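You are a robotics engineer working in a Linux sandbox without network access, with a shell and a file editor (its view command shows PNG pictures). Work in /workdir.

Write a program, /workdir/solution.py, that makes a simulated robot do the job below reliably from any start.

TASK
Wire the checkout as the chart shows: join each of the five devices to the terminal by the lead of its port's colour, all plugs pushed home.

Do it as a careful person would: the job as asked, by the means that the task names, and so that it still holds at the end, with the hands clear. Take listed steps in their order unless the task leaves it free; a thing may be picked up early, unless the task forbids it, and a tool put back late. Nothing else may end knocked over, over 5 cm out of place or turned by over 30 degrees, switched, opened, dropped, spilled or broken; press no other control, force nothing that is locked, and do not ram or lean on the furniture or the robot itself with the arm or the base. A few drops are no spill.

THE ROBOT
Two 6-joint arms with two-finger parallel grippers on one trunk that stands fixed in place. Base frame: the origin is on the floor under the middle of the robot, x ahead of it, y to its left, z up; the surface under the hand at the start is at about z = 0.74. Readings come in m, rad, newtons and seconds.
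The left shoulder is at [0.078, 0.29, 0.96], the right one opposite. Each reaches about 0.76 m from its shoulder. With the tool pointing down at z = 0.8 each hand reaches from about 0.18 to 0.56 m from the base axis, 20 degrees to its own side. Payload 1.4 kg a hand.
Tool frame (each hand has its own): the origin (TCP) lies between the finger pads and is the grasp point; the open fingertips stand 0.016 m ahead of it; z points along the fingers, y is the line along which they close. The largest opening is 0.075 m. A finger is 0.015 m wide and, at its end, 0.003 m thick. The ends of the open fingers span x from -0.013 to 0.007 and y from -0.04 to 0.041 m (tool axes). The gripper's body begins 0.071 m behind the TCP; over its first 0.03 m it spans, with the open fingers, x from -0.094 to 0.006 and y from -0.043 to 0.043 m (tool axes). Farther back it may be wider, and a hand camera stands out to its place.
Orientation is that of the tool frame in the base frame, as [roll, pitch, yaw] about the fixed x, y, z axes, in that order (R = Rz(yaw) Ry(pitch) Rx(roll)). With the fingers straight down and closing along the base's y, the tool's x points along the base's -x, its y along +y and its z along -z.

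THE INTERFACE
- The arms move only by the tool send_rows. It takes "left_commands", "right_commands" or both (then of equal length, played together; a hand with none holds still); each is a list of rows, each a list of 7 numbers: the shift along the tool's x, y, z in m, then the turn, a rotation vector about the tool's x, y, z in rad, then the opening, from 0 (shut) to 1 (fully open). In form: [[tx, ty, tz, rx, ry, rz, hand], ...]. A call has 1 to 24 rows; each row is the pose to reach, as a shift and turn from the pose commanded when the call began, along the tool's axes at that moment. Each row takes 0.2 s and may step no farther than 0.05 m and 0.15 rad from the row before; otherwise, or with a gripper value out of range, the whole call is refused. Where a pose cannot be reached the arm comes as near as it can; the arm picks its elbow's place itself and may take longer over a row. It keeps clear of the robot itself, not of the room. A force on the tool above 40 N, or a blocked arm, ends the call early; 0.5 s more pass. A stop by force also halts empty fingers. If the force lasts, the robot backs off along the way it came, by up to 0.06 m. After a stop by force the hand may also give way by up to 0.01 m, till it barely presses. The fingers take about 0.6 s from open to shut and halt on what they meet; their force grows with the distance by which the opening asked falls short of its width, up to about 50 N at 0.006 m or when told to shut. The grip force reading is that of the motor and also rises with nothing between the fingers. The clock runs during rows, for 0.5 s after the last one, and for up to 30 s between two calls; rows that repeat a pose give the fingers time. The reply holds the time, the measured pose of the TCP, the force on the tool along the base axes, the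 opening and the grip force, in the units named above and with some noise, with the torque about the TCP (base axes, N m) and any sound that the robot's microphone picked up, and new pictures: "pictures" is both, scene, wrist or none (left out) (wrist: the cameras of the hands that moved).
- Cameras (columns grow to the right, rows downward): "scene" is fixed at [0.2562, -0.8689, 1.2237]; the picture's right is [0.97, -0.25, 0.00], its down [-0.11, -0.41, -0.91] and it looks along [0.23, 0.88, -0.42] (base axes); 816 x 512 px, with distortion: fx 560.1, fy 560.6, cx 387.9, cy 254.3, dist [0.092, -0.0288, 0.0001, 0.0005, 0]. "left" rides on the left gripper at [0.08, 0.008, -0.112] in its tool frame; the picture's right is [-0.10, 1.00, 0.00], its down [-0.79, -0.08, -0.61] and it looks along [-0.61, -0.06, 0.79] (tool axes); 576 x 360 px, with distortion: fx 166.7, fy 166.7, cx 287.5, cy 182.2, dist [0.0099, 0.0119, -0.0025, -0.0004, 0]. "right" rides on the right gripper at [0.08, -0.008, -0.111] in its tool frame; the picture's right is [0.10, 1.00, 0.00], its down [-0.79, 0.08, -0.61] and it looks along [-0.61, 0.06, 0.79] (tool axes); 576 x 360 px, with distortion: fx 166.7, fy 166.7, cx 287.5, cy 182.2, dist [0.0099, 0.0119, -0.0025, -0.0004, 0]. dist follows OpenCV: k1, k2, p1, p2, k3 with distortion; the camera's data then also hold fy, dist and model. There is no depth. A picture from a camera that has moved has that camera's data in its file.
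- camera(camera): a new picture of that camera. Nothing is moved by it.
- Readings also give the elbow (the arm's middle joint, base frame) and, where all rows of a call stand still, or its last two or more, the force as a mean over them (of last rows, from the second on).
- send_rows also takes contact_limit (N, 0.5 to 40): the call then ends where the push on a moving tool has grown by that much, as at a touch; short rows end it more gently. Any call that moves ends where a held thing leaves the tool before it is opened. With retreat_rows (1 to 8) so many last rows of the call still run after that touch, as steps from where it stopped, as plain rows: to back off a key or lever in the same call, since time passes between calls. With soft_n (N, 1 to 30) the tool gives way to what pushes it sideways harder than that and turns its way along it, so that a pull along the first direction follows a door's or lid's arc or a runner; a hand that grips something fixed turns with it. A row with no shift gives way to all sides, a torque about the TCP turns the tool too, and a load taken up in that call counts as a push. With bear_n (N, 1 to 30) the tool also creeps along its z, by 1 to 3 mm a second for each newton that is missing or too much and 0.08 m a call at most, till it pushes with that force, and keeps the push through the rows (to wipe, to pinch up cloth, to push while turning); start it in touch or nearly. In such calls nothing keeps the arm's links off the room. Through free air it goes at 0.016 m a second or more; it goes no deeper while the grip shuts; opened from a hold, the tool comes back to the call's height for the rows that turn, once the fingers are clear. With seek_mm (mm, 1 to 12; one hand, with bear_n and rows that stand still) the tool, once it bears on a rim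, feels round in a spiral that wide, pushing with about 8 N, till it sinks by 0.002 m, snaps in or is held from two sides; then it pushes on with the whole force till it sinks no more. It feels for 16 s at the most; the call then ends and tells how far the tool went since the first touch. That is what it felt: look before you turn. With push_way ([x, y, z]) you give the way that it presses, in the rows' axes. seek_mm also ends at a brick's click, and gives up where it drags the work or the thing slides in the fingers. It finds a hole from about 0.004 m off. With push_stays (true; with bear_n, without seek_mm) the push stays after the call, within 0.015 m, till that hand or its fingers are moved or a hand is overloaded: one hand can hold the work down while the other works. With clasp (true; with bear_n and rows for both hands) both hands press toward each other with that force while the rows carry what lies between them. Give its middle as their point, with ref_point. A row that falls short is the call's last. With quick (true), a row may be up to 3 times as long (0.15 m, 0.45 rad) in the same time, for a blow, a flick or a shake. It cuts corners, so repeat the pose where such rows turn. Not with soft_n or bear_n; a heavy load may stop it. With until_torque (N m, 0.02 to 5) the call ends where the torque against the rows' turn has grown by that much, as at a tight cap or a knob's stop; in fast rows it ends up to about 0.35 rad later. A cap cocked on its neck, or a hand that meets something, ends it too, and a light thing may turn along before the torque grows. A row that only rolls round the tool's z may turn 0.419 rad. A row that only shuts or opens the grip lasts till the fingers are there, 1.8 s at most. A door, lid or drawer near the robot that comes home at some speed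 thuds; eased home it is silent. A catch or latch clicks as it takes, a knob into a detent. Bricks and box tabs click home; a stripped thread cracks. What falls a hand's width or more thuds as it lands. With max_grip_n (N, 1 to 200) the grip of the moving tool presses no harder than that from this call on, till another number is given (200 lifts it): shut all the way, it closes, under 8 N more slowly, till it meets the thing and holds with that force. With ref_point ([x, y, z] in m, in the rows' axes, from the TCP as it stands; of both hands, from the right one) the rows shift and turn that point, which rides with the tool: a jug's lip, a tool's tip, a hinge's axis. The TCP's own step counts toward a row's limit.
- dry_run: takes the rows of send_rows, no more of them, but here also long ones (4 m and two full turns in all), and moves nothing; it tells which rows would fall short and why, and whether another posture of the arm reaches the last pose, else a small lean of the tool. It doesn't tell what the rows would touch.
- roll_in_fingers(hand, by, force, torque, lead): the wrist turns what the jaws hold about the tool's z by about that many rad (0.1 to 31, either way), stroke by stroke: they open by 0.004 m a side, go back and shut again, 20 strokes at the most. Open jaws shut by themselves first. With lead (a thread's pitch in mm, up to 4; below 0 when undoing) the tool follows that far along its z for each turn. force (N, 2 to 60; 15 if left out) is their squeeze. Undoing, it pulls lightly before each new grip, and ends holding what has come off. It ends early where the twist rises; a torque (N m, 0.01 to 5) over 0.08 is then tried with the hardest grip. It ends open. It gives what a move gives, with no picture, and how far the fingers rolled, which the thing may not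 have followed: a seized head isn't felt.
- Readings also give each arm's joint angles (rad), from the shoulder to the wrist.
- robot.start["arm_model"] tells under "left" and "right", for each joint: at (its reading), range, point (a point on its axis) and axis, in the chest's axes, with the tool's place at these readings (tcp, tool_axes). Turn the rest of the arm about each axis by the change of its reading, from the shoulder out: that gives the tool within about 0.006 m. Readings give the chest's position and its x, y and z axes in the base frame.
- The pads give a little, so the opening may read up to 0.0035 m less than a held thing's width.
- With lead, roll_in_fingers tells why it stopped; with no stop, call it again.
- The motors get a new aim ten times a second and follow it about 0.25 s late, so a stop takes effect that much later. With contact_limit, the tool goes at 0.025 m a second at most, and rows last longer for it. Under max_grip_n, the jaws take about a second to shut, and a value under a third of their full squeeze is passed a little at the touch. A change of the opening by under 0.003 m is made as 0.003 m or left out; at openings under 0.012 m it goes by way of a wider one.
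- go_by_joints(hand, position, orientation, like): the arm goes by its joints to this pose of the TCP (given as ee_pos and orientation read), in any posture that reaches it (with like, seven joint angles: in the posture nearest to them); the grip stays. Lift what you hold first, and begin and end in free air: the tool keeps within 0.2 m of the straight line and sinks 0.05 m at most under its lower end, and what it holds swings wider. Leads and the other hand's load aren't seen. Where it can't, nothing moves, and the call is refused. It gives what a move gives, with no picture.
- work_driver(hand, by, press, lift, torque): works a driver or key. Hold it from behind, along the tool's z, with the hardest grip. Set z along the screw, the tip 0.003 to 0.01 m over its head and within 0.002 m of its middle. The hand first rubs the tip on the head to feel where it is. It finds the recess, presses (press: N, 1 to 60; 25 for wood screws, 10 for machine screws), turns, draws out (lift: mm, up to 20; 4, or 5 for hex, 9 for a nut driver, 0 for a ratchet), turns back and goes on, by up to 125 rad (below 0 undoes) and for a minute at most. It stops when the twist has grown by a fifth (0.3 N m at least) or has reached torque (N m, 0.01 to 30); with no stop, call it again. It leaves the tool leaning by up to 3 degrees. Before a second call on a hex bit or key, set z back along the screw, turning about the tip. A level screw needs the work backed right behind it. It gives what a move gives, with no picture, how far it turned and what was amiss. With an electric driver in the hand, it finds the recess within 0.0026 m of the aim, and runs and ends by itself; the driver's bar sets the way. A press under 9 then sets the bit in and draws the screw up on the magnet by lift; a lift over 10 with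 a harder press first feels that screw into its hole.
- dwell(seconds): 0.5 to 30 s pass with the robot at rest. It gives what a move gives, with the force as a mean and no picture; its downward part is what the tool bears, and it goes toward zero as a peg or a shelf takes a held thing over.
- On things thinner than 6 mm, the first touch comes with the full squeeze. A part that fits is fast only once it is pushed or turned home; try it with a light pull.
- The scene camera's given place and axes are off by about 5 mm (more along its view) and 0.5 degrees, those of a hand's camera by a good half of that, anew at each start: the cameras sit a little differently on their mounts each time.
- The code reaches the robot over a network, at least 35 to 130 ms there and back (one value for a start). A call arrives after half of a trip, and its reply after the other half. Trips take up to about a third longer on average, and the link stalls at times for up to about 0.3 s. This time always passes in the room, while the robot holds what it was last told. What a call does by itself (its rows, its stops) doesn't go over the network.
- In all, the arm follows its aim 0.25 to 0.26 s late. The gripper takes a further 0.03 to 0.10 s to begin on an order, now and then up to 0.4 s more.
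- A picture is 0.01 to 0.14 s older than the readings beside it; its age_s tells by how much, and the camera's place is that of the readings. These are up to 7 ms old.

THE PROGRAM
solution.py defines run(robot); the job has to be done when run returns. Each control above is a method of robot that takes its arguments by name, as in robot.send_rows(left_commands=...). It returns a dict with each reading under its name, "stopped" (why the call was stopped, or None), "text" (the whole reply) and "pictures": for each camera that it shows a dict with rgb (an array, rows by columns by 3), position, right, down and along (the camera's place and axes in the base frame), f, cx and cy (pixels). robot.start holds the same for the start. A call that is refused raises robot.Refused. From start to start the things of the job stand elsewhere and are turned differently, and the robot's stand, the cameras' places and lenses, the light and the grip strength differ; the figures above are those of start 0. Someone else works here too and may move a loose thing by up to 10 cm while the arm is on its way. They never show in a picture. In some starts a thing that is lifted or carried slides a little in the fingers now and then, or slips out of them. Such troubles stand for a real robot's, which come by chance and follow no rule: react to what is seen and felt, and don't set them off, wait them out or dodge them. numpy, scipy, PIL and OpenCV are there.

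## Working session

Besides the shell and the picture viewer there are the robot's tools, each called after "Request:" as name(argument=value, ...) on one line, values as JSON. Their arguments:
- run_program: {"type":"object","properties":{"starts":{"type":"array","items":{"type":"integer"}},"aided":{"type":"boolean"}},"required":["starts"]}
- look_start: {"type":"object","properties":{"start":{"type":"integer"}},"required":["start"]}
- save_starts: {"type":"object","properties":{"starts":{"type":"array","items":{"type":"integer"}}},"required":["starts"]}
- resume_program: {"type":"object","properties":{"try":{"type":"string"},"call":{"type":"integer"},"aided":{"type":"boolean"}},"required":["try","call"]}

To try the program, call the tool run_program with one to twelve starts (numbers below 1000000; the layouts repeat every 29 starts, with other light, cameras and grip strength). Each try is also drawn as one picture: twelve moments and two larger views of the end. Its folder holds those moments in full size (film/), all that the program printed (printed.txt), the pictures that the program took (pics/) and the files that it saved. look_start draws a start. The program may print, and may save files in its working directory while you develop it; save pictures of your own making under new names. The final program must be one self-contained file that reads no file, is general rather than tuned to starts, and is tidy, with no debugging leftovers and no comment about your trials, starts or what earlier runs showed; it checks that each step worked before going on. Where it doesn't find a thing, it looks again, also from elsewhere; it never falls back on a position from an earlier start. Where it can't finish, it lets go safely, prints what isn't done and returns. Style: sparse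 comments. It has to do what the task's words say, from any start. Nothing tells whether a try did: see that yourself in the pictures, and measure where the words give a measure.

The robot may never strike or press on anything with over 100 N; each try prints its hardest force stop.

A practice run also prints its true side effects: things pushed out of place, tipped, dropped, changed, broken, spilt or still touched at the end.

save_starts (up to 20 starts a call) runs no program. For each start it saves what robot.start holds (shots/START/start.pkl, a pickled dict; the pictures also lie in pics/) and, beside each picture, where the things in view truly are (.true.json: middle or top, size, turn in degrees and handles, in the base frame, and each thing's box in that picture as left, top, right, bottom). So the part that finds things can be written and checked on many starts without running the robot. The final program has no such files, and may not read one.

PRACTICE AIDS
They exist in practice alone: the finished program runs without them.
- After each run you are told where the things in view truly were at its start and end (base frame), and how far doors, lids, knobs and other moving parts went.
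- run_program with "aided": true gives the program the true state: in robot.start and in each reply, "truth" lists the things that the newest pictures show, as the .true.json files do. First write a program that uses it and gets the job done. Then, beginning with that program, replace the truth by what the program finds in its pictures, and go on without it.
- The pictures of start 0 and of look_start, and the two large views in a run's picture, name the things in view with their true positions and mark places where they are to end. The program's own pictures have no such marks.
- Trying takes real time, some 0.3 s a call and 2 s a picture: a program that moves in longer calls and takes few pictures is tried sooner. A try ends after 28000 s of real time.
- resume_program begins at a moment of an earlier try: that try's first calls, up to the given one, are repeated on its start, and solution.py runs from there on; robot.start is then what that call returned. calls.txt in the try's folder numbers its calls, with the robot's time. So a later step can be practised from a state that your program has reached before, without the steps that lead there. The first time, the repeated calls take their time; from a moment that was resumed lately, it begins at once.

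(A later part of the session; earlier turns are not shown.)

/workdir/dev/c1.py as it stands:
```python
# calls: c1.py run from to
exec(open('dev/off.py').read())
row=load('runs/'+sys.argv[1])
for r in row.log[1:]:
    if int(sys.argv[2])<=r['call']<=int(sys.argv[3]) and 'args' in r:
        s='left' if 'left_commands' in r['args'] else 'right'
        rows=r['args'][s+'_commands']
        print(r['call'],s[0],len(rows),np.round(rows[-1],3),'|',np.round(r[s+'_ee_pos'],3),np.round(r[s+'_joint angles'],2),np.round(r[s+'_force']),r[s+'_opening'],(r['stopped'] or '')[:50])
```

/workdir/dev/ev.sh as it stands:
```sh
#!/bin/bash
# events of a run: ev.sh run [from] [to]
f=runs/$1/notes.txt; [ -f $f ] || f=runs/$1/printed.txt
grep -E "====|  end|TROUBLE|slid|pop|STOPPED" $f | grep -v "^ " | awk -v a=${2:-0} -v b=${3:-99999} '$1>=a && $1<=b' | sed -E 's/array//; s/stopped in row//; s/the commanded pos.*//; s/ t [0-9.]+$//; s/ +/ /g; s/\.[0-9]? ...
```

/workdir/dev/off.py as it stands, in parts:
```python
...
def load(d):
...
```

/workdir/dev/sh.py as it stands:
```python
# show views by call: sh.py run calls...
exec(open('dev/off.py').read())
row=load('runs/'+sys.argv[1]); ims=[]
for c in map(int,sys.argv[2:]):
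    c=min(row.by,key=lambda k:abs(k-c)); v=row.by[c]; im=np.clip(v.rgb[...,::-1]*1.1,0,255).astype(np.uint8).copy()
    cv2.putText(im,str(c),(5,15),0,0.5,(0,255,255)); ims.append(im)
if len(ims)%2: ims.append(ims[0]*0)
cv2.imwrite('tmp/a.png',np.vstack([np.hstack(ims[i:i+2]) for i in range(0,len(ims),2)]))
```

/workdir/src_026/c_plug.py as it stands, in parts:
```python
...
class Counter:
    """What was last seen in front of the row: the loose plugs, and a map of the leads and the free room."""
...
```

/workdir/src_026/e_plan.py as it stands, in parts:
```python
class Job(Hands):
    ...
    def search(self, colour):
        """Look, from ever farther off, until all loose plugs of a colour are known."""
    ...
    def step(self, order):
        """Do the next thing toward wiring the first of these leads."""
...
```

View /workdir/start0/pics/000_scene.png

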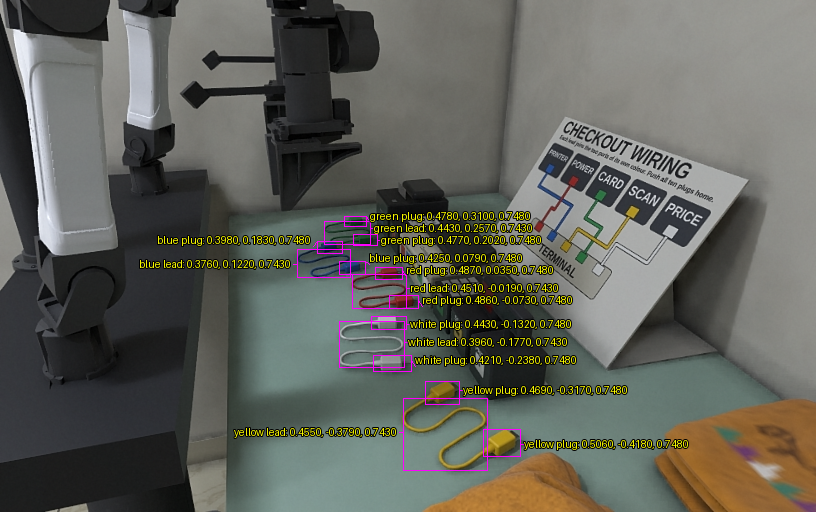

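```bash
cd /workdir; dev/ev.sh 030_start23 | head -80; sed -n '/^17[0-9] /,/^215 /p' runs/030_start23/notes.txt | cut -c1-150 | head -70
```

```text
42 shift red [-30 73] 8 right 0 -> (([7, 160]), 57)
72 shift yellow [-244 66] -13 right 0 -> (([-297, 128]), 0)
98 wire white [-186 116] -25 right 0 -> -256.3
140 end [5 0 0] [0 0 0] [449 -255 775] -90 89
158 STOPPED 11 (right hand): the arm was blocked; 
159 end [8 0 3] [0 0 -0] [456 -255 776] -90 85
175 STOPPED 10 (right hand): the arm was blocked; 
176 end [12 0 0 ] [-0 0 0] [460 -255 775] -90 88
194 STOPPED 10 (right hand): the arm was blocked; 
195 end [10 -0 2] [-0 0 0] [457 -255 775] -90 87
209 TROUBLE the white plug did not go in
212 wire blue [230 99] 22 left 0 -> 293.7
228 slid true 1 moved [-3 0 1] [-0 -2 -0] tip [-3 -0 2] score 0.84 from tcp [6 1 -8] pitch 3.4
246 end [14 0 -0] [0 -0 0 ] [461 295 774] -90 90
251 wire blue [181 71] -29 left 0 -> 84.3
296 end [12 0 0] [-0 -0 0] [461 86 774] -90 90
299 wire white [-146 88] -16 right 0 -> -23.4
333 end [17 -0 -0] [0 0 0] [461 -22 774] -90 90
338 wire white [-155 100] -46 right 0 -> -255.8
381 STOPPED 10 (right hand): the arm was blocked; 
382 end [12 1 1] [0 0 0] [456 -255 775] -90 86
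396 STOPPED 11 (right hand): the arm was blocked; 
397 end [11 0 2] [-0 0 0 ] [455 -255 776] -90 85
412 STOPPED 9 (right hand): the arm was blocked; 
413 end [9 0 3] [-0 0 -0 ] [453 -255 778] -90 81
429 STOPPED 10 (right hand): the arm was blocked; 
430 end [11 0 1 ] [-0 0 0] [454 -255 777] -89 82
447 TROUBLE the white plug did not go in
450 wire white [-160 120] -38 right 0 -> -255.6
476 slid true 1 moved [9 -0 2 ] [0 1 0] tip [9 0 1] score 0.86 from tcp [12 0 -12] pitch -0.6
496 STOPPED 11 (right hand): the arm was blocked; 
497 end [8 1 3] [0 1 0] [457 -255 775] -91 86
514 STOPPED 10 (right hand): the arm was blocked; 
515 end [7 0 2] [-0 1 0] [456 -255 776] -91 85
533 STOPPED 9 (right hand): the arm was blocked; 
534 end [7 0 4 ] [-0 1 0] [455 -255 777] -91 83
551 end [-0 -1 -4] [-0 2 0 ] [446 -256 771] -91 79
567 TROUBLE the white plug did not go in
570 wire white [-163 119] -36 right 0 -> -255.4
598 slid true 0 moved [11 -0 1] [-0 1 -0] tip [11 -0 0] score 0.80 from tcp [13 0 -11] pitch -0.8
617 end [14 0 2] [-0 -0 0] [461 -255 774] -90 89
620 wire red [66 129] -17 left 0 -> 192.0
667 end [10 1 -0] [-0 0 0] [459 193 774] -90 89
672 wire red [115 84] 18 left 0 -> 121.1
685 STOPPED 2 (left hand): the force on the tool passed its limit a
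688 TROUBLE the left arm was stopped: 2 (left hand): the force on the tool passed its limit at 46 N (the readi
692 wire red [130 27] 73 right 0.72 -> 120.6
716 slid true 2 moved [-3 -0 -0 ] [-0 0 0 ] tip [-3 -0 -0] score 0.71 from tcp [8 1 -11] pitch 0.0
737 end [12 -0 0] [0 -0 -0] [459 122 774] -89 91
740 wire yellow [-295 130] 1 right 0 -> 48.8
777 end [11 -0 -0] [0 -0 -0] [459 50 774] -90 91
782 shift yellow [-87 124] -65 left 0 -> (([-89, 128]), 0)
819 wire yellow [-85 116] -65 right 0 -> -176.4
851 end [14 0 -0] [0 -0 -0] [459 -175 774] -90 91
854 wire green [328 77] -33 left 0 -> -96.4
902 end [6 1 0] [-0 0 0] [459 -95 774] -90 90
907 wire green [37 124] 64 right 0 -> 12.4
941 end [5 -1 0 ] [-0 0 0] [450 12 776] -89 91
961 end [9 -0 -0] [0 -0 -0] [459 14 773] -90 93
170   step [ 2.5 -0.1 -0.3] [-0.2  1.5  0.3] [ 449. -256.  775.] -89.0 88
171   step [ 2.8  0.2 -0.4] [-0.   1.5  0.5] [ 450. -256.  775.] -89.0 88
172   lean [ 4.  -0.3  0.6] [0.  1.  0.2] 6 [ 451. -255.  775.] -89.0 88
173   lean [ 8.1 -0.2  0.4] [0.  0.1 0.1] 12 [ 455. -255.  775.] -90.0 89
174   lean [11.  -0.2  0.5] [-0.1  0.3  0.1] 22 [ 457. -255.  775.] -90.0 88
175   STOPPED stopped in row 10 (right hand): the arm was blocked; the commanded pos
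175   lean [12.4  0.4  0.2] [0.  0.4 0.1] 24 [ 460. -255.  775.] -90.0 88
176   end [12.5  0.2  0. ] [-0.   0.3  0.1] [ 460. -255.  775.] -90.0 88
178   step [-24.8  -1.5  -0.8] [-0.3  0.7 -0.1] [ 422. -256.  772.] -90.0 91
179   step [-16.5   0.1   4.3] [-0.1 -0.1 -0.1] [ 431. -255.  777.] -90.0 92
180   step [-10.    1.2   5.6] [-0.  -0.1 -0.1] [ 437. -254.  778.] -90.0 92
181 look right 9 [ 0.2  0.1  0.1 -0.   0.   0.9]
182   step [-6.1  1.9 -0.1] [-0.1  1.  -0.1] [ 441. -253.  774.] -90.0 91
183   step [-3.   1.4  0.2] [-0.1  1.  -0.1] [ 444. -254.  774.] -90.0 91
184   step [-1.1 -0.6  0.3] [ 0.  1. -0.] [ 446. -256.  774.] -90.0 91
185   step [-1.2 -0.6 -0.5] [0.1 1.1 0.1] [ 446. -256.  773.] -90.0 90
186   step [1.9 0.2 0.4] [0.2 1.1 0.1] [ 449. -255.  774.] -90.0 90
187   step [ 2.2  0.  -0.1] [0.1 1.2 0.1] [ 449. -255.  774.] -90.0 90
188   step [ 2.7 -0.  -0.3] [0.  1.4 0.1] [ 450. -255.  774.] -90.0 90
189   step [ 3.  -0.2 -0.1] [-0.   1.6  0. ] [ 450. -255.  774.] -90.0 90
190   lean [ 3.8 -0.3  0.8] [-0.   1.2  0. ] 6 [ 451. -255.  774.] -90.0 90
191   lean [ 4.2 -0.2  1. ] [-0.   1.   0.1] 12 [ 451. -255.  774.] -90.0 90
192   lean [ 9.2 -0.4  2.8] [ 0.  -0.2  0.1] 22 [ 456. -255.  775.] -90.0 88
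193   lean [10.3 -0.8  2.8] [-0.1  0.1 -0. ] 24 [ 456. -255.  775.] -90.0 88
194   STOPPED stopped in row 10 (right hand): the arm was blocked; the commanded pos
194   lean [10.2 -0.2  2.6] [-0.1  0.9  0.1] 27 [ 457. -255.  775.] -90.0 87
195   end [10.1 -0.1  2.2] [-0.1  0.9  0.1] [ 457. -255.  775.] -90.0 87
195 trouble the white plug did not go in
198 route [[-0.261, 0.052, 0.013], [-0.249, 0.128, 0.018]]
209 TROUBLE the white plug did not go in
212 look right 12 [ 0.   0.  -0.1 -0.3  0.1  0.9]
212 plugs r:(66 129 -17),(10 159 58) b:(231 100 22),(130 59 24) g:(331 76 -34),(421 18 -34) y:(-361 99 41),(-296 130 1) w:(-147 88 -16),(-249 125 -3)
212 ==== wire blue [230.9  99.6] 22 left 0.6  -> 293.7 t 268.8
216 look left 9 [-0.2 -0.7 -0.9 -1.   0.5  0.9]
218 look left 7 [-0.3 -0.4 -1.  -1.1  1.6  1.2]
218 low [0.3663 0.2359 0.7491] 23.0 0.92
225 look left 6 [-0.1 -0.2 -0.4 -0.5 -0.5  1. ]
225 shut [ 0.1 -0.2 -0.3] 0.017 lift 0.0
225 hold true 0 moved [0.8 1.1 0. ] [0.  0.  0.4] tip [ 0.8  1.3 -0. ] score 0.84 from tcp [ 9.8  0.9 -9.9] pitch -0.0
225 route [[0.231, 0.099, 0.403], [0.324, 0.059, 0.017]]
228 look left 12 [ 0.1  0.   0.5  0.3 -2.3  0.4]
228 check true 1 moved [0.1 0.  0.5] [ 0. -0. -0.] tip [0.1 0.  0.5] score 0.75 from tcp [10.   1.  -9.5] pitch 0.9
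228 slid true 1 moved [-3.4  0.2  1.5] [-0.1 -2.5 -0.7] tip [-3.4 -0.2  2.7] score 0.84 from tcp [ 6.1  1.2 -8.8] pitch 3.4
231   step [-24.7   0.3  -1.5] [-0.1  1.1 -0.1] [421. 296. 773.] -90.0 89
232   step [-17.4  -0.1   1.3] [-0.2  0.7 -0.1] [429. 296. 775.] -90.0 90
233   step [-13.1  -0.1  -0.3] [-0.2  0.7 -0.1] [433. 296. 774.] -90.0 90
234   step [-8.7  0.2  0.2] [-0.1  0.9  0.1] [438. 295. 775.] -90.0 89
235 look left 10 [-0.3 -0.1 -0.  -0.3 -1.6  1.2]
236   step [-5.1 -0.5  0.7] [-0.1  0.7  0.2] [441. 294. 775.] -90.0 89
237   step [-3.1 -0.6 -0.4] [-0.1  0.9  0.1] [443. 294. 774.] -90.0 89
238   step [-0.7 -0.5  0.4] [-0.1  0.9  0.1] [445. 294. 775.] -90.0 89
239   step [2.1 0.5 0.2] [0.2 0.9 0.3] [448. 295. 775.] -90.0 89
240   step [ 2.9  0.4 -0.1] [0.2 0.9 0.2] [449. 295. 774.] -90.0 89
241   step [ 3.9  0.4 -0.2] [0.2 1.1 0.2] [450. 295. 774.] -90.0 89
242   step [ 4.5 -0.  -0.2] [0.1 1.2 0.1] [450. 295. 774.] -90.0 89
243   lean [5.9 0.5 0.4] [ 0.3  0.9 -0. ] 6 [451. 295. 775.] -91.0 89
244   lean [9.9 1.  0.5] [ 0.3  0.3 -0. ] 12 [455. 295. 774.] -91.0 89
245    ['heard: snap']
245   lean [15.7  0.8  0.2] [ 0.2 -0.4  0. ] 22 [461. 295. 774.] -90.0 90
246   end [14.9  0.7 -0.6] [ 0.1 -0.3  0. ] [461. 295. 774.] -90.0 90
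251 look left 11 [-0.1 -0.3 -0.8 -0.7  2.1  0.5]
251 plugs r:(65 129 -16),(7 159 58) b:(181 72 -29) g:(418 19 -34),(328 77 -33) y:(-360 100 41),(-296 130 1) w:(-146 89 -16),(-249 125 -3)
251 ==== wire blue [181.1  71.9] -29 left 0.6  -> 84.3 t 314.0
254 look left 5 [ 0.1  0.2  0.4  0.5  1.2 -1.6]
256 look left 1 [ 0.1 -0.1 -0.4 -0.4 -0.4 -0.4]
256 low [0.3949 0.1888 0.7491] -27.5 0.85
263 look left 1 [-0.1 -0.2 -0.3 -0.3  1.1 -0.3]
263 shut [1.  1.1 0.8] 0.0168 lift 0.0
263 hold true 0 moved [-0.4  1.6 -0. ] [0. 0. 0.] tip [-0.4  1.6 -0. ] score 0.75 from tcp [  8.2   1.6 -11. ] pitch -0.0
274 look left 2 [ 0.4  0.4  0.3  0.5 -0.1 -1. ]
```

```bash
cd /workdir; awk '$1>=98 && $1<=160' runs/030_start23/notes.txt | cut -c1-140 | grep -v look | awk '!/step/ || ++n%2==0'; awk '$1>=350 && $1<=398' runs/030_start23/notes.txt | cut -c1-140 | grep -v look| awk '!/step/ || ++n%2==0';  awk '$1>=672 && $1<=690' runs/030_start23/notes.txt | cut -c1-170
```

```text
98 plugs r:(10 160 58),(65 129 -16) b:(231 100 22),(130 60 24) g:(331 76 -34),(421 18 -34) y:(-362 99 43),(-299 130 -0) w:(-88 73 -26),(-186
98 ==== wire white [-186.4  116.8] -25 right 0.6  -> -256.3 t 125.4
103 low [ 0.3568 -0.1805  0.7491] -23.1 0.8
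110 shut [-0.1  0.1  0.9] 0.0168 lift 0.0
110 hold true 0 moved [-0.1  0.2  0. ] [-0.   0.  -0.3] tip [-0.1  0.1 -0. ] score 0.62 from tcp [  9.    0.3 -11.1] pitch -0.0
121 shut [-0.3  0.9 -0.5] 0.0168 lift 0.004
121 hold true 0 moved [0.8 0.2 0. ] [-0.   0.  -0.2] tip [ 0.8  0.1 -0. ] score 0.82 from tcp [ 10.4   0.3 -13.7] pitch -0.0
121 route [[-0.186, 0.114, -0.418], [-0.285, 0.06, 0.017]]
124 check true 0 moved [-0.2 -0.2 -0.3] [-0. -0.  0.] tip [-0.2 -0.2 -0.3] score 0.87 from tcp [ 10.3   0.  -14. ] pitch 0.4
128   step [-16.1   0.8   0.5] [ 0.1  0.7 -0.2] [ 427. -254.  775.] -90.0 89
131   step [-7.2  2.4 -0. ] [-0.   0.7  0.3] [ 436. -253.  775.] -90.0 89
133   step [-3.3 -0.1 -0.1] [-0.3  1.1  0.2] [ 440. -256.  775.] -90.0 89
135   step [ 3.  -0.5  1.8] [-0.   0.6  0. ] [ 446. -256.  777.] -90.0 89
137   lean [ 5.9 -0.1  0.9] [-0.   0.7 -0. ] 6 [ 448. -256.  776.] -90.0 89
138   lean [ 6.2 -0.2  0.8] [-0.   0.7 -0.1] 12 [ 449. -256.  775.] -90.0 89
139   lean [ 6.8 -0.   0.7] [0.2 0.7 0. ] 22 [ 449. -255.  775.] -90.0 89
140   end [5.7 0.2 0.3] [0.2 0.9 0.2] [ 449. -255.  775.] -90.0 89
142   step [-26.4  -1.4  -2.5] [0.1 1.4 0. ] [ 421. -256.  770.] -90.0 88
144   step [-14.4   1.4   5.5] [ 0.2 -0.1  0. ] [ 433. -254.  778.] -90.0 90
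147   step [-7.   1.9  1.5] [-0.   0.4  0.2] [ 440. -254.  774.] -90.0 89
149   step [-1.9  0.5 -0.3] [-0.2  0.9 -0. ] [ 445. -255.  773.] -90.0 89
151   step [ 0.5 -0.4 -0.1] [-0.2  1.3 -0.1] [ 448. -256.  773.] -90.0 88
153   step [ 0.8 -0.6  0. ] [-0.1  1.7 -0.2] [ 448. -256.  773.] -90.0 88
154   lean [ 1.2 -0.5  0.1] [-0.1  1.5 -0.1] 6 [ 448. -256.  773.] -90.0 88
155   lean [ 1.6 -0.8  0.3] [-0.1  1.3 -0.2] 12 [ 448. -256.  773.] -90.0 88
156   lean [8.3 0.1 3.9] [ 0.2 -0.2 -0. ] 22 [ 455. -255.  775.] -90.0 87
157   lean [9.2 0.1 3.7] [ 0.1  0.5 -0.1] 24 [ 456. -255.  776.] -90.0 86
158   STOPPED stopped in row 11 (right hand): the arm was blocked; the commanded pos
158   lean [8.8 0.5 4.1] [0.1 0.9 0. ] 27 [ 456. -255.  776.] -90.0 85
159   end [8.8 0.  3.8] [ 0.   0.8 -0.1] [ 456. -255.  776.] -90.0 85
350 shut [ 2.4 -0.8  1.5] 0.0168 lift 0.0
350 hold true 0 moved [2.9 0.4 0. ] [-0.  -0.  -0.6] tip [2.8 0.1 0. ] score 0.75 from tcp [  9.6   0.6 -11.7] pitch 0.0
360 shut [ 4.2 -0.3  1.7] 0.0168 lift 0.004
360 hold true 0 moved [1.8 0.4 0. ] [-0.  -0.  -0.4] tip [1.8 0.1 0. ] score 0.71 from tcp [  7.8   0.5 -15.9] pitch 0.0
360 route [[-0.156, 0.093, -0.821], [-0.286, 0.06, 0.017]]
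363 check true 0 moved [-0.  -0.3  0.1] [-0. -0.  0.] tip [-0.  -0.3  0.1] score 0.88 from tcp [  7.8   0.2 -15.8] pitch -0.0
367   step [-20.6   0.5   1.5] [-0.   0.6 -0. ] [ 424. -255.  776.] -90.0 90
369   step [-9.8  1.9  0.2] [-0.1  0.6 -0.1] [ 435. -253.  775.] -90.0 90
372   step [-2.  -0.6 -0. ] [-0.2  1.1 -0. ] [ 443. -257.  775.] -90.0 89
374   step [ 0.3  0.6 -1. ] [0.2 1.3 0.4] [ 445. -256.  774.] -90.0 89
376   step [ 3.9 -0.2 -0.1] [0.1 0.9 0.1] [ 449. -256.  775.] -90.0 89
378   lean [7.  0.8 0.4] [0.2 0.9 0.2] 6 [ 451. -255.  775.] -90.0 89
379   lean [8.1 0.7 0.5] [0.2 1.1 0.1] 12 [ 452. -255.  775.] -90.0 89
380   lean [12.   0.7  1.5] [0.1 0.3 0. ] 22 [ 455. -255.  775.] -90.0 87
381   STOPPED stopped in row 10 (right hand): the arm was blocked; the commanded pos
381   lean [12.1  1.   1.1] [0.1 0.9 0.1] 24 [ 456. -255.  775.] -90.0 86
382   end [12.3  1.   1.1] [0.1 0.9 0.1] [ 456. -255.  775.] -90.0 86
384   step [-20.4  -2.1  -0. ] [ 0.2  0.3 -0.4] [ 424. -258.  773.] -90.0 90
387   step [-6.7  0.8  1.5] [ 0.   0.6 -0.2] [ 438. -255.  776.] -90.0 90
389   step [-2.6  1.1  0.3] [-0.2  0.8  0.1] [ 442. -254.  774.] -90.0 89
391   step [ 3.   0.2 -0.3] [-0.   1.   0.1] [ 447. -255.  774.] -90.0 89
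393   lean [6.8 0.  0.7] [-0.1  0.7 -0. ] 6 [ 450. -255.  774.] -90.0 89
394   lean [8.1 0.2 0.8] [-0.1  0.5  0. ] 12 [ 452. -255.  774.] -90.0 89
395   lean [11.6  0.3  3.3] [-0.1 -0.4  0. ] 22 [ 455. -255.  776.] -90.0 86
396   STOPPED stopped in row 11 (right hand): the arm was blocked; the commanded pos
396   lean [11.1  0.3  2.8] [-0.2  0.7 -0. ] 24 [ 455. -255.  776.] -90.0 85
397   end [11.3  0.3  2.5] [-0.2  0.8  0. ] [ 455. -255.  776.] -90.0 85
672 look left 5 [-0.1  0.   0.3  0.7  1.6  1.5]
672 plugs r:(116 84 18) b: g:(418 20 -32),(329 77 -33) y:(-296 130 1),(-360 100 39) w:
672 ==== wire red [115.8  84.2] 18 left 0.6  -> 121.1 t 826.9
675 look left 8 [-0.3  0.  -0.6 -0.9  1.3  0.2]
677 look left 7 [-0.2 -0.5 -0.7 -0.8  0.3 -0.6]
677 low [0.3817 0.1209 0.7491] 17.0 0.76
685   STOPPED stopped in row 2 (left hand): the force on the tool passed its limit a
685 trouble the left arm was stopped: stopped in row 2 (left hand): the force on the tool passed its limit at 46 N (the readings are from after the stop); the commanded p
688 TROUBLE the left arm was stopped: stopped in row 2 (left hand): the force on the tool passed its limit at 46 N (the readings are from after the stop); the commanded p
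690 look left 4 [ 0.1 -0.4 -0.   1.1  0.8 -0. ]
690 plugs r: b: g:(329 77 -33),(418 19 -32) y:(-296 130 1),(-360 100 39) w:
```

```bash
cd /workdir; python3 dev/c1.py 030_start23 374 383; python3 dev/c1.py 030_start23 680 688; cat dev/l3.py; cat dev/i5.py | head -40
```

```text
374 r 1 [-0.002  0.     0.001 -0.002 -0.004  0.     0.   ] | [ 0.438 -0.257  0.79 ] [ 0.13  0.39  0.    2.25 -0.06  1.63  0.11] [-4.  1.  1.] 0.0168 
375 r 1 [-0.002 -0.     0.001  0.006 -0.006  0.003  0.   ] | [ 0.441 -0.257  0.791] [ 0.13  0.39  0.    2.25 -0.06  1.63  0.11] [-3.  0.  1.] 0.0168 
376 r 1 [-0.002 -0.     0.002  0.006 -0.     0.001  0.   ] | [ 0.441 -0.257  0.79 ] [ 0.13  0.4   0.    2.24 -0.06  1.63  0.11] [-7.  0.  2.] 0.0168 
377 r 1 [-0.002  0.     0.001  0.002 -0.001  0.001  0.   ] | [ 0.442 -0.257  0.79 ] [ 0.13  0.4   0.    2.24 -0.05  1.63  0.11] [-5.  0.  2.] 0.0168 
378 r 7 [-0.027  0.003 -0.002 -0.012 -0.089  0.005  0.   ] | [ 0.444 -0.256  0.791] [ 0.13  0.41  0.    2.23 -0.06  1.63  0.11] [-4.  0. -1.] 0.0168 
379 r 11 [-0.003  0.001  0.001 -0.001  0.    -0.001  0.   ] | [ 0.446 -0.256  0.791] [ 0.13  0.41  0.    2.22 -0.05  1.63  0.11] [-6.  0. -2.] 0.0168 
380 r 15 [-0.001  0.     0.001  0.     0.    -0.     0.   ] | [ 0.449 -0.256  0.792] [ 0.13  0.41  0.    2.22 -0.06  1.64  0.11] [-2. -0.  0.] 0.0168 
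381 r 15 [-0.004  0.     0.001 -0.     0.    -0.001  0.   ] | [ 0.45  -0.256  0.792] [ 0.13  0.42  0.    2.21 -0.04  1.64  0.11] [-1. -0. -2.] 0.0168 stopped in row 10 (right hand): the arm was blocke
382 r 1 [0. 0. 0. 0. 0. 0. 0.] | [ 0.45  -0.256  0.792] [ 0.13  0.42  0.    2.21 -0.05  1.64  0.11] [ 0.  1. -1.] 0.0168 
383 r 5 [ 0.035 -0.001 -0.02   0.003 -0.051  0.001  0.   ] | [ 0.415 -0.258  0.788] [ 0.14  0.32  0.    2.43 -0.23  1.65  0.12] [ 5. -0. -3.] 0.0168 
680 l 1 [ 0.003  0.001  0.006 -0.    -0.003  0.003  0.427] | [0.379 0.104 0.778] [0.68 0.46 0.   2.22 0.03 2.05 0.8 ] [-0. -0.  4.] 0.0319 
681 l 1 [ 0.004  0.002  0.004 -0.009  0.004  0.002  0.427] | [0.38  0.105 0.774] [0.68 0.47 0.   2.23 0.   2.05 0.8 ] [ 1. -1.  3.] 0.0319 
682 l 1 [ 0.004  0.003  0.004 -0.011  0.009  0.004  0.427] | [0.38  0.105 0.77 ] [ 0.68  0.48  0.    2.23 -0.01  2.06  0.8 ] [-3.  2.  4.] 0.0322 
683 l 1 [ 0.002  0.002  0.    -0.011  0.008  0.004  0.427] | [0.38  0.106 0.769] [ 0.68  0.48  0.    2.23 -0.01  2.06  0.8 ] [-2.  1.  4.] 0.0322 
684 l 1 [ 0.001  0.002 -0.    -0.01   0.007  0.004  0.427] | [0.379 0.106 0.768] [ 0.68  0.49  0.    2.23 -0.01  2.06  0.8 ] [-1.  1.  4.] 0.0322 
685 l 3 [-0.014 -0.01   0.     0.036 -0.043 -0.033  0.   ] | [0.385 0.106 0.775] [ 0.68  0.48  0.    2.22 -0.    2.08  0.79] [ 0. -1.  1.] 0.0022 stopped in row 2 (left hand): the force on the too
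686 l 3 [0.   0.   0.   0.   0.   0.   0.36] | [0.385 0.105 0.775] [ 0.68  0.48  0.    2.22 -0.    2.08  0.8 ] [-0. -0.  1.] 0.0271 
687 l 4 [-0.018  0.    -0.024  0.    -0.    -0.     0.36 ] | [0.377 0.111 0.795] [0.68 0.4  0.   2.21 0.12 2.08 0.8 ] [-1.  1. -3.] 0.0271 
688 l 2 [-0.034 -0.005 -0.037  0.021 -0.02  -0.016  0.36 ] | [0.385 0.106 0.845] [0.68 0.28 0.   2.14 0.28 2.07 0.8 ] [ 2.  0. -4.] 0.0271 
# first-attempt success by grip height
import sys,glob,re,collections,os
C=collections.defaultdict(list)
for d in sorted(glob.glob(sys.argv[1])):
    if not os.path.exists(d+'/notes.txt'): continue
    cur=None
    for l in open(d+'/notes.txt'):
        w=l.split()
        if len(w)<2: continue
        if w[1]=='====': cur=dict(col=w[3],n=0,snap=False,lift=None,chk=False)
        if cur is None: continue
        if w[1]=='shut': cur['lift']=w[-1]
        if w[1]=='check': cur['chk']=True
        if 'snap' in l: cur['snap']=True
        if w[1]=='end' and cur['chk']:
            cur['n']+=1
            if cur['n']==1: C[cur['lift']].append(cur['snap']); C[cur['col']].append(cur['snap'])
for k,v in C.items(): print(k,len(v),round(sum(v)/len(v),2))
import pickle,glob,sys,numpy as np
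PIN = {"red": 10, "blue": 14, "green": 10, "yellow": 10, "white": 15}
n=ok=0; first=[0,0]; snapF=[]
for d in sorted(glob.glob('runs/'+sys.argv[1])):
    D=pickle.load(open(d+'/log.pkl','rb')); seq=[]; last=None; att=0; yaw,dist,_=D['row']
    for e in D['ev']:
        call,tag,col,place,side,off,mid,axes,t,f,snap=e
        if tag=='lean': seq.append(e)
        if tag=='end' and seq:
            att=att+1 if last and last[1]==col and call-last[0]<22 else 0; last=(call,col)
            good=seq[-1][-1]; n+=1; ok+=good
            if att==0: first[0]+=1; first[1]+=good
            if good: snapF.append((col[0],seq[-1][-2][0]))
            if (not good or len(sys.argv)>2) and t:
                face=0.474 if t['centre'][0]<0.47 else 0.524
                print(d[5:].replace('start',''),call,col[0],side[0],round(place*1000),'a%d'%att,' '.join('%d:%.0f/%.0f'%(s[-2][0],s[5][0]*1000,(s[8]['centre'][0]-face+0.015)*1000+PIN[col]-2*(col in('blue','white'))) for s in seq[0:]),'| yz %.1f %.1f'%tuple(seq[-1][5][1:]*1000),'pitch est %.1f true %d'%(np.degrees(seq[-1][7][2,0]),seq[-1][8]['tilt']-90),'OK'*good)
            seq=[]
from collections import Counter
print(n,ok,first,sorted(Counter(snapF).items()))
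```

```bash
cd /workdir; cat > dev/i6.py <<'E'
import pickle,glob,sys,numpy as np,collections
R=collections.defaultdict(list)
for d in sorted(sum((glob.glob('runs/'+a) for a in sys.argv[1:]),[])):
    D=pickle.load(open(d+'/log.pkl','rb')); seq=[]; step=None
    lifts={int(l.split()[0]):l.split()[-1] for l in open(d+'/notes.txt') if ' shut ' in l}
    for e in D['ev']:
        call,tag,col,place,side,off,mid,axes,t,f,snap=e
        if tag=='step': step=e
        if tag=='lean': seq.append(e)
        if tag=='end' and seq:
            if step and t and step[0]>seq[0][0]-3:
                lift=lifts[max(c for c in lifts if c<call)]
                deep=len(seq)>3 or seq[-1][-1]
                if deep: R[(lift,bool(seq[-1][-1]))].append((col[0]+side[0],step[8]['tilt']-90,[s[8]['tilt']-90 for s in seq],round((seq[-1][5][2]-step[5][2])*1000,1)))
            seq=[]
for k,v in sorted(R.items()):
    print(k,len(v),'dtilt %.2f dz %.2f'%(np.mean([x[2][-1]-x[1] for x in v]),np.mean([x[3] for x in v])), collections.Counter(len(x[2]) for x in v))
    if not k[1]:
        for x in v: print('    ',*x)
E
python3 dev/i6.py '030_*' '026_*' '024_*'| cut -c1-150 | head -70
```

```text
('0.0', False) 15 dtilt -0.53 dz 1.41 Counter({4: 11, 5: 4})
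     yl 1 [1, 1, 1, 1] 2.9
     wr -2 [-2, -2, -2, -4] 4.0
     wr -5 [-5, -5, -5, -5] 1.4
     wr -6 [-6, -5, -5, -5] 1.0
     wr -8 [-8, -8, -7, -8] 1.6
     wr -6 [-6, -6, -5, -6] -0.2
     wr -2 [-2, -2, -2, -3] 1.4
     wr -6 [-6, -6, -6, -6] 1.4
     wr -5 [-5, -4, -4, -5] 0.6
     wr -4 [-4, -4, -4, -4] 0.6
     yr -4 [-4, -4, -4, -4] 2.3
     rl -10 [-10, -10, -10, -10, -12] -0.6
     rl -7 [-7, -7, -7, -7, -8] 0.5
     wr -2 [-1, -1, -2, -3, -3] 1.7
     wr -1 [0, 0, -1, -2, -3] 2.6
('0.0', True) 155 dtilt 1.34 dz 0.78 Counter({3: 128, 4: 25, 5: 2})
('0.002', False) 3 dtilt 1.00 dz 1.10 Counter({4: 3})
     wr -7 [-7, -6, -5, -6] 1.4
     wr -9 [-9, -8, -8, -8] 2.1
     wr -7 [-7, -7, -6, -6] -0.2
('0.002', True) 3 dtilt 1.33 dz 0.80 Counter({4: 3})
('0.003', False) 11 dtilt -0.36 dz 0.85 Counter({4: 6, 5: 5})
     rl -1 [0, -1, -1, -3] -1.8
     wr -9 [-8, -8, -8, -9, -9] 0.5
     wr -12 [-11, -11, -11, -11] 0.5
     wr -9 [-9, -9, -9, -9, -10] -0.2
     wr -12 [-11, -11, -12, -12] 2.8
     gr -4 [-4, -4, -4, -4] 1.0
     gr -3 [-3, -3, -3, -3] 0.3
     gr -6 [-5, -6, -5, -6, -6] 0.2
     gr -6 [-5, -6, -6, -6] 1.1
     rl -15 [-15, -15, -15, -15, -17] 2.8
     rl -6 [-6, -5, -5, -5, -6] 2.2
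('0.003', True) 25 dtilt 1.32 dz 0.58 Counter({3: 24, 4: 1})
('0.004', False) 11 dtilt -3.18 dz 2.87 Counter({5: 8, 4: 3})
     bl -7 [-7, -7, -6, -7, -7] 0.9
     wr -2 [-2, -2, -3, -4, -5] 4.1
     wr -2 [-2, -1, -2, -2] 0.5
     wr 0 [0, 0, -2, -2, -3] 2.7
     wr -1 [-1, -1, -3, -4] 1.9
     wr -1 [-1, -1, -4, -5] 2.9
     wr -3 [-3, -3, -5, -7, -9] 4.3
     wr -6 [-6, -6, -7, -7, -8] 1.0
     wr 0 [0, 1, -2, -3, -4] 4.4
     wr -1 [-1, -1, -3, -4, -5] 3.7
     wr -2 [-1, -1, -6, -7, -8] 5.2
('0.004', True) 25 dtilt 0.92 dz 0.95 Counter({3: 24, 4: 1})
```

```bash
cd /workdir; dev/ev.sh 030_start22 | tail -32 | head -16; grep -n -m3 "cannot reach" runs/030_start22/notes.txt;  grep -n -m3 "cannot reach" runs/030_start11/notes.txt; python3 - <<'E'
import pickle,numpy as np
for s in ('22','11'):
    D=pickle.load(open(f'/workdir/runs/030_start{s}/log.pkl','rb'))
    for r in D['log'][1:]:
        for a in ('left','right'):
            if a+'_commands' in r.get('args',{}) and r[a+'_joint angles'][3]<0.62: print(s,r['call'],a,np.round(r[a+'_ee_pos'],3),np.round(r[a+'_joint angles'],2))
E
```

```text
143 wire blue [197 82] -40 left 0 -> 133.5
177 end [14 -0 -0] [-0 -0 0] [511 135 773] -89 91
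186 shift yellow [-213 110] 22 right 0 -> (([-232, 144 ]), 0)
227 wire white [-131 100] -20 right 0 -> -208.9
260 end [14 0 0] [0 -0 -0] [511 -205 774] -91 90
265 wire white [-95 75] 31 right 0 -> 24.8
311 end [15 -0 1] [0 0 -0] [511 28 775] -90 88
314 wire red [133 159] 0 left 0 -> 240.5
348 end [5 0 0] [-0 1 -0 ] [500 243 776] -90 89
366 end [10 0 -0] [-0 -0 -0 ] [509 243 774] -90 91
371 wire red [123 112] -59 left 0 -> 169.4
407 end [12 -0 -1] [-0 -0 0] [509 172 773] -90 92
410 wire yellow [-230 138] 14 right 0 -> 96.5
457 end [9 -0 -0] [-0 0 0] [509 100 774] -90 90
459 TROUBLE the right arm cannot reach that far
459 TROUBLE no yellow plug was found
293:459 TROUBLE the right arm cannot reach that far
305:459 TROUBLE the right arm cannot reach that far
328:459 TROUBLE the right arm cannot reach that far
321:515 TROUBLE the left arm cannot reach that far
22 456 right [0.506 0.101 0.8  ] [0.8  1.26 0.   0.59 0.84 1.98 0.79]
22 457 right [0.504 0.102 0.8  ] [0.8  1.27 0.   0.58 0.85 1.98 0.79]
22 458 right [0.505 0.104 0.804] [0.8  1.27 0.   0.57 0.86 1.98 0.79]
22 459 right [0.5  0.1  0.82] [0.8  1.26 0.   0.51 0.95 1.98 0.79]
11 516 left [ 0.5   -0.128  0.844] [0.87 1.22 0.   0.57 0.82 2.13 0.75]
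```

```bash
cd /workdir; awk '$1>=450 && $1<=477' runs/030_start23/notes.txt | cut -c1-160; awk '$1>=570 && $1<=599' runs/030_start23/notes.txt | cut -c1-160; python3 dev/sh.py 030_start23 455 462 473 476; cat dev/g7.py; cat dev/g1.py
```

```text
450 look right 9 [ 0.  -0.5 -0.5  0.1 -0.7  0.8]
450 plugs r:(66 129 -16),(12 159 59) b: g:(418 19 -34),(328 77 -33) y:(-296 130 2),(-360 99 41) w:(-160 120 -38)
450 ==== wire white [-160.3  120.3] -38 right 0.6  -> -255.6 t 563.0
453 look right 5 [-0.   0.1 -0.3 -0.5 -0.2  0.3]
455 look right 3 [-0.  -0.  -0.5 -0.5  0.3  0.2]
455 low [ 0.3525 -0.155   0.7491] -38.2 0.89
462 look right 3 [-0.3 -0.1 -0.4 -0.3  1.3  0.9]
462 shut [ 1.8 -0.7  1.4] 0.0168 lift 0.0
462 hold true 0 moved [-4.5  0.2 -0. ] [-0.  0. -0.] tip [-4.5  0.2 -0. ] score 0.71 from tcp [  2.7   0.3 -11.6] pitch -0.0
473 look right 3 [-0.1 -0.1 -0.5 -0.4  0.3  0.5]
473 shut [0.9 1.  0.7] 0.0168 lift 0.004
473 hold true 1 moved [-6.2  0.4 -0. ] [0.  0.  0.5] tip [-6.2  0.6 -0. ] score 0.40 from tcp [  2.7   0.5 -14.9] pitch -0.0
473 route [[-0.152, 0.127, -0.653], [-0.285, 0.06, 0.016]]
476 look right 6 [ 0.2  0.1  0.3  0.2 -0.4  0.8]
476 check true 1 moved [ 0.3 -0.1  0.7] [-0. -0.  0.] tip [ 0.3 -0.1  0.7] score 0.60 from tcp [  3.    0.3 -14.2] pitch 0.8
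476 slid true 1 moved [ 9.7 -0.2  2. ] [0.4 1.4 0.8] tip [9.7 0.2 1.3] score 0.86 from tcp [ 12.7   0.  -12.6] pitch -0.6
476 taken
570 look right 9 [ 0.  -0.1 -0.2 -0.1 -0.3  0.9]
570 plugs r:(66 129 -17),(11 159 59) b: g:(418 19 -34),(328 77 -33) y:(-296 130 1),(-360 100 39) w:(-163 119 -36)
570 ==== wire white [-163.3  119.2] -36 right 0.6  -> -255.4 t 711.3
573 look right 5 [ 0.   0.  -0.3 -0.4 -0.4  0.1]
575 look right 3 [-0.3 -0.1 -0.5 -0.5  1.2  1.1]
575 low [ 0.3539 -0.1581  0.7491] -36.7 0.88
583 look right 3 [-0.   0.1 -0.2 -0.1  0.2 -0. ]
583 shut [ 0.5  0.7 -0.4] 0.0168 lift 0.0
583 hold true 0 moved [-5.7  0.3 -0. ] [-0.   0.   0.2] tip [-5.7  0.4 -0. ] score 0.68 from tcp [ 3.4  0.3 -9.8] pitch -0.0
595 look right 3 [ 0.  -0.  -0.4 -0.3  0.3 -0. ]
595 shut [ 0.5  0.4 -0.8] 0.0168 lift 0.004
595 hold true 0 moved [-7.1  0.7 -0. ] [-0.   0.   0.6] tip [-7.1  1.  -0. ] score 0.45 from tcp [  1.8   0.7 -13.4] pitch -0.0
595 route [[-0.154, 0.127, -0.619], [-0.285, 0.06, 0.016]]
598 look right 7 [-0.3  0.   0.2  0.1 -1.1  0.4]
598 check true 0 moved [0.1 0.1 0.3] [-0. -0.  0.] tip [0.1 0.1 0.3] score 0.46 from tcp [  2.    0.8 -13.2] pitch 0.4
598 slid true 0 moved [11.5 -0.2  1.4] [-0.3  1.2 -0.3] tip [11.5 -0.4  0.8] score 0.80 from tcp [ 13.6   0.6 -11.7] pitch -0.8
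598 taken
# level-prior fit vs free fit, by true pitch
exec(open('dev/g0.py').read())
for tag in ('hold','check'):
  R=[]
  for e,v,row,p in held(tag):
    t=trueplug(row,p); pitch=np.degrees(np.arcsin(t.axes[2,0]))
    # a level plug on the same line of sight
    ax=turn(t.yaw*UP)
    if tag=='hold':
        m=v.on_level(v.project(t.middle),LEVEL)[0]; g=fit_plug(v,row,Plug(t.colour,m,ax),GRIPPED)
    else:
        g=fit_plug(v,row,Plug(t.colour,t.middle,ax),np.array([0.002,0.002,0.002,1e-3,1e-3,1e-3]))
    f=best_fit(v,row,g,ASKEW,[(x,0,z) for x in (-0.005,0,0.005) for z in (-0.003,0,0.003)])
    R.append((e['run'][5:],e['call'],t.colour,pitch,g.score,f.score,np.degrees(np.arcsin(f.axes[2,0]))))
  X=np.array([r[3:] for r in R]); lv=abs(X[:,0])<3.5
  print(tag,len(R),'level: score pct',np.percentile(X[lv,1],[2,5,10,25,50]).round(2),'gain pct',np.percentile(X[lv,2]-X[lv,1],[50,75,90,95,98]).round(2),'pitch err',np.percentile(abs(X[lv,3]-X[lv,0]),[50,75,90,95,98]).round(1))
  for r in R:
    if abs(r[3])>=3.5 or abs(r[6])>6: print('  ',r[:3],np.round(r[3:],2))
# dataset of held-plug views with truth
exec(open('dev/off.py').read())
import re,os
out=[]
for d in sorted(glob.glob('runs/0[2-9][0-9]_*')):
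    if d<'runs/022' or d.startswith('runs/025') or d.endswith(('start7','start24')): continue
    f=d+'/notes.txt' if os.path.exists(d+'/notes.txt') else d+'/printed.txt'
    calls=[(int(l.split()[0]),l.split()[1]) for l in open(f) if re.match(r'\d+ (check|hold|low) ',l)]
    row=load(d); by={r.get('call'):r for r in row.log[1:]}
    for c,tag in calls:
        v=row.by.get(c)
        if v is None: continue
        T=[t for t in by[c].get('truth',[]) if 'plug' in t['name']]
        if not T: continue
        aim=v.tcp+0.016*v.tool[:,2]-(0.03*UP if tag=='low' else 0)
        t=min(T,key=lambda t:np.linalg.norm(t['centre']-aim))
        if np.linalg.norm(t['centre']-aim)>0.025: continue
        v.rgb=np.clip(v.rgb*0.7+.5,0,255).astype(np.uint8)
        out.append(dict(run=d,call=c,tag=tag,t=t,view={k:x for k,x in v.__dict__.items() if k not in('arm','marks','reply')},side=v.arm.side,marks=len(v.marks),row=(row.yaw,row.distance,row.places,[p.colour for p in row.ports])))
pickle.dump(out,open('tmp/held.pkl','wb')); print(len(out),out[0]['t'])
```

View /workdir/tmp/a.png

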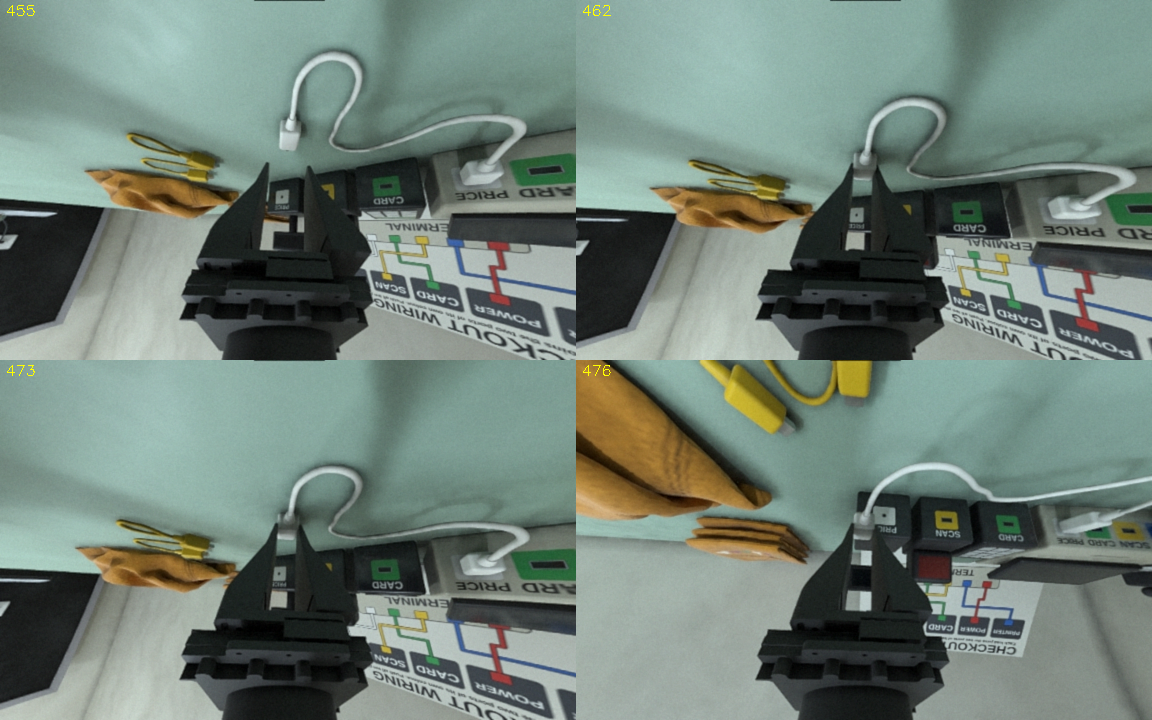

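```bash
cd /workdir; cat dev/g0.py dev/off.py; cat > dev/g8.py <<'E'
import sys,glob,re,collections,numpy as np
R=collections.defaultdict(list)
for d in sorted(glob.glob('runs/030_*')+glob.glob('runs/026_*')):
    col=None
    for l in open(d+'/notes.txt'):
        w=l.split()
        if len(w)<2: continue
        if w[1]=='====': col=w[3]; first=True
        if w[1]=='hold' and first:
            first=False
            m=re.search(r'true (-?\d+) moved \[\s*(\S+)\s+(\S+).*score (\S+)',l)
            if m: R[col].append([float(x) for x in m.groups()])
for k,v in R.items():
    v=np.array(v); print(k,len(v),'x pct',np.percentile(v[:,1],[2,10,25,50,75,90,98]).round(1),'score',np.percentile(v[:,3],[5,25,50]).round(2))
    print('   ',[tuple(x) for x in v[np.abs(v[:,1])>2.5][:,[0,1,3]].tolist()])
E
python3 dev/g8.py
```

```text
exec(open('dev/off.py').read())
class A: pass
def held(tag):
    for e in pickle.load(open('tmp/held.pkl','rb')):
        if e['tag']!=tag: continue
        v=View.__new__(View); v.__dict__.update(e['view']); v.arm=A(); v.arm.side=e['side']; v.rgb=v.rgb.astype(np.float32)/0.7
        row=Row([]); row.yaw,row.distance,row.places=e['row'][:3]; row.ports=[Port(c) for c in e['row'][3]]
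        t=e['t']; yaw=np.radians(t['yaw']+90)
        yield e,v,row,Plug(t['name'].split()[0],np.array(t['centre']),turn(yaw*UP)@turn([0,-np.radians(t['tilt']-90),0]))
def crop(v,c,K=8,w=22,im=None):
    M=np.array([[K,0,K*(w-c[0])],[0,K,K*(w-c[1])]])
    return cv2.warpAffine(np.clip(v.rgb[...,::-1]*1.2,0,255).astype(np.uint8) if im is None else im,M,(2*w*K,2*w*K),flags=cv2.INTER_CUBIC),M
def trueplug(row,p):
    mid=np.mean(row.places); y0=min((0,0.05,0.1),key=lambda y:abs(y-0.0283-mid))-0.0283
    face=0.524 if row.distance>0.5 else 0.474
    return Plug(p.colour,row.point(p.middle[1]-y0+mid,face-p.middle[0],p.middle[2]),turn(row.yaw*UP)@p.axes)
def err(f,p): return np.r_[(f.middle-p.middle)@p.axes*1000,np.degrees(np.arcsin(f.axes[2,0])-np.arcsin(p.axes[2,0])),f.score]
def stats(E):
    for col in COLOURS:
        X=np.array([x for c,x in E if c==col]); m=np.median(X,0)
        print('%6s'%col,len(X),'med',m.round(2),'mad',(1.48*np.median(abs(X-m),0)).round(2),'p90',np.percentile(abs(X-m),90,axis=0).round(1))
import sys,pickle,time,glob
for f in ('a_arm','b_view','c_plug','d_job','e_plan'): exec(open(f'src/{f}.py').read())
np.set_printoptions(precision=4,suppress=True,linewidth=170)
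class Rb:
    def __init__(s,st): s.start=st
def resid(row):
    o={0.0:[],LABEL:[]}
    for v in row.views:
        for i,h,px,sp in v.marks: o[h].append(px-v.project(row.middle(i)+h*UP))
    return {k:(len(x),np.median(np.abs(x),0)*1.48,np.std(x,0)) for k,x in o.items() if x}
def replay(d):
    L=pickle.load(open(d+'/log.pkl','rb')); rb=Rb(L[0])
    A=[Arm(rb,'left'),Arm(rb,'right')]; row=Row(A); n={'left':0,'right':0}
    for r in L[2:]:
        for a in A: a.read(r)
        for a in A:
            if a.name in r.get('pictures',{}):
                v=View(a,r['pictures'][a.name]); v.reply=r
                if not row.ports: row.begin(v); continue
                n[a.name]+=1
                if row.register(v,n[a.name]<5) and n[a.name]<12: row.discover(v)
    print(row.prune(),resid(row)); row.adjust(); row.truth=L[0].get('truth')
    return row

def load(d):
    D=pickle.load(open(d+'/log.pkl','rb')); rb=Rb(D['log'][0]); A=[Arm(rb,'left'),Arm(rb,'right')]
    for a,x in zip(A,D['arms']): a.__dict__.update(x)
    row=Row(A); row.yaw,row.distance,row.places=D['row']
    for x in D['ports']: p=Port(''); p.__dict__.update(x); row.ports.append(p)
    for x in D['views']:
        v=View.__new__(View); v.__dict__.update(x); v.arm=A[x['side']=='right']; v.rgb=v.rgb.astype(np.float32)/(0.7 if v.rgb.dtype==np.uint8 else 1); v.marks=[(row.ports[m[0]],*m[1:]) for m in x['marks']]; row.views.append(v)
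    row.log=D['log']; row.by={getattr(v,'call',0):v for v in row.views}
    return row
def top(v,row,s0=-0.5,s1=0.45,d1=0.33,z=TABLE+0.008,cell=0.001):
    s,d=np.meshgrid(np.arange(s1,s0,-cell),np.arange(-0.04,d1,cell))
    P=row.point(s[...,None],d[...,None],z); im=v.sample(P)*np.where(v.sees(P),1,0.4)[...,None]
    return np.clip(im[...,::-1]*1.2,0,255).astype(np.uint8).copy(), (lambda p:(int((s1-row.spot(p)[0])/cell),int((row.spot(p)[1]+0.04)/cell)))
red 41 x pct [-2.2  0.1  0.6  1.2  1.4  2.   2.8] score [0.71 0.82 0.87]
    [(0.0, 2.6, 0.84), (1.0, 3.5, 0.76), (0.0, -5.5, 0.71)]
yellow 35 x pct [0.1 0.4 0.7 1.2 2.  2.3 3. ] score [0.65 0.78 0.87]
    [(0.0, 3.3, 0.64), (0.0, 2.9, 0.92), (1.0, 2.6, 0.98)]
white 23 x pct [-5.2 -0.3  0.6  1.3  2.   2.8  3.5] score [0.65 0.68 0.75]
    [(0.0, 3.2, 0.85), (1.0, 3.7, 0.85), (0.0, 2.9, 0.75), (0.0, -4.5, 0.71), (0.0, -5.7, 0.68)]
green 27 x pct [-1.4 -0.2  0.2  1.   2.   2.9  6.4] score [0.54 0.76 0.82]
    [(0.0, 4.8, 0.79), (1.0, 3.7, 0.88), (0.0, 8.1, 0.56)]
blue 23 x pct [-0.5  0.3  0.8  1.2  1.5  2.3  3.1] score [0.65 0.77 0.82]
    [(0.0, 3.2, 0.65), (0.0, 2.9, 0.77)]
```

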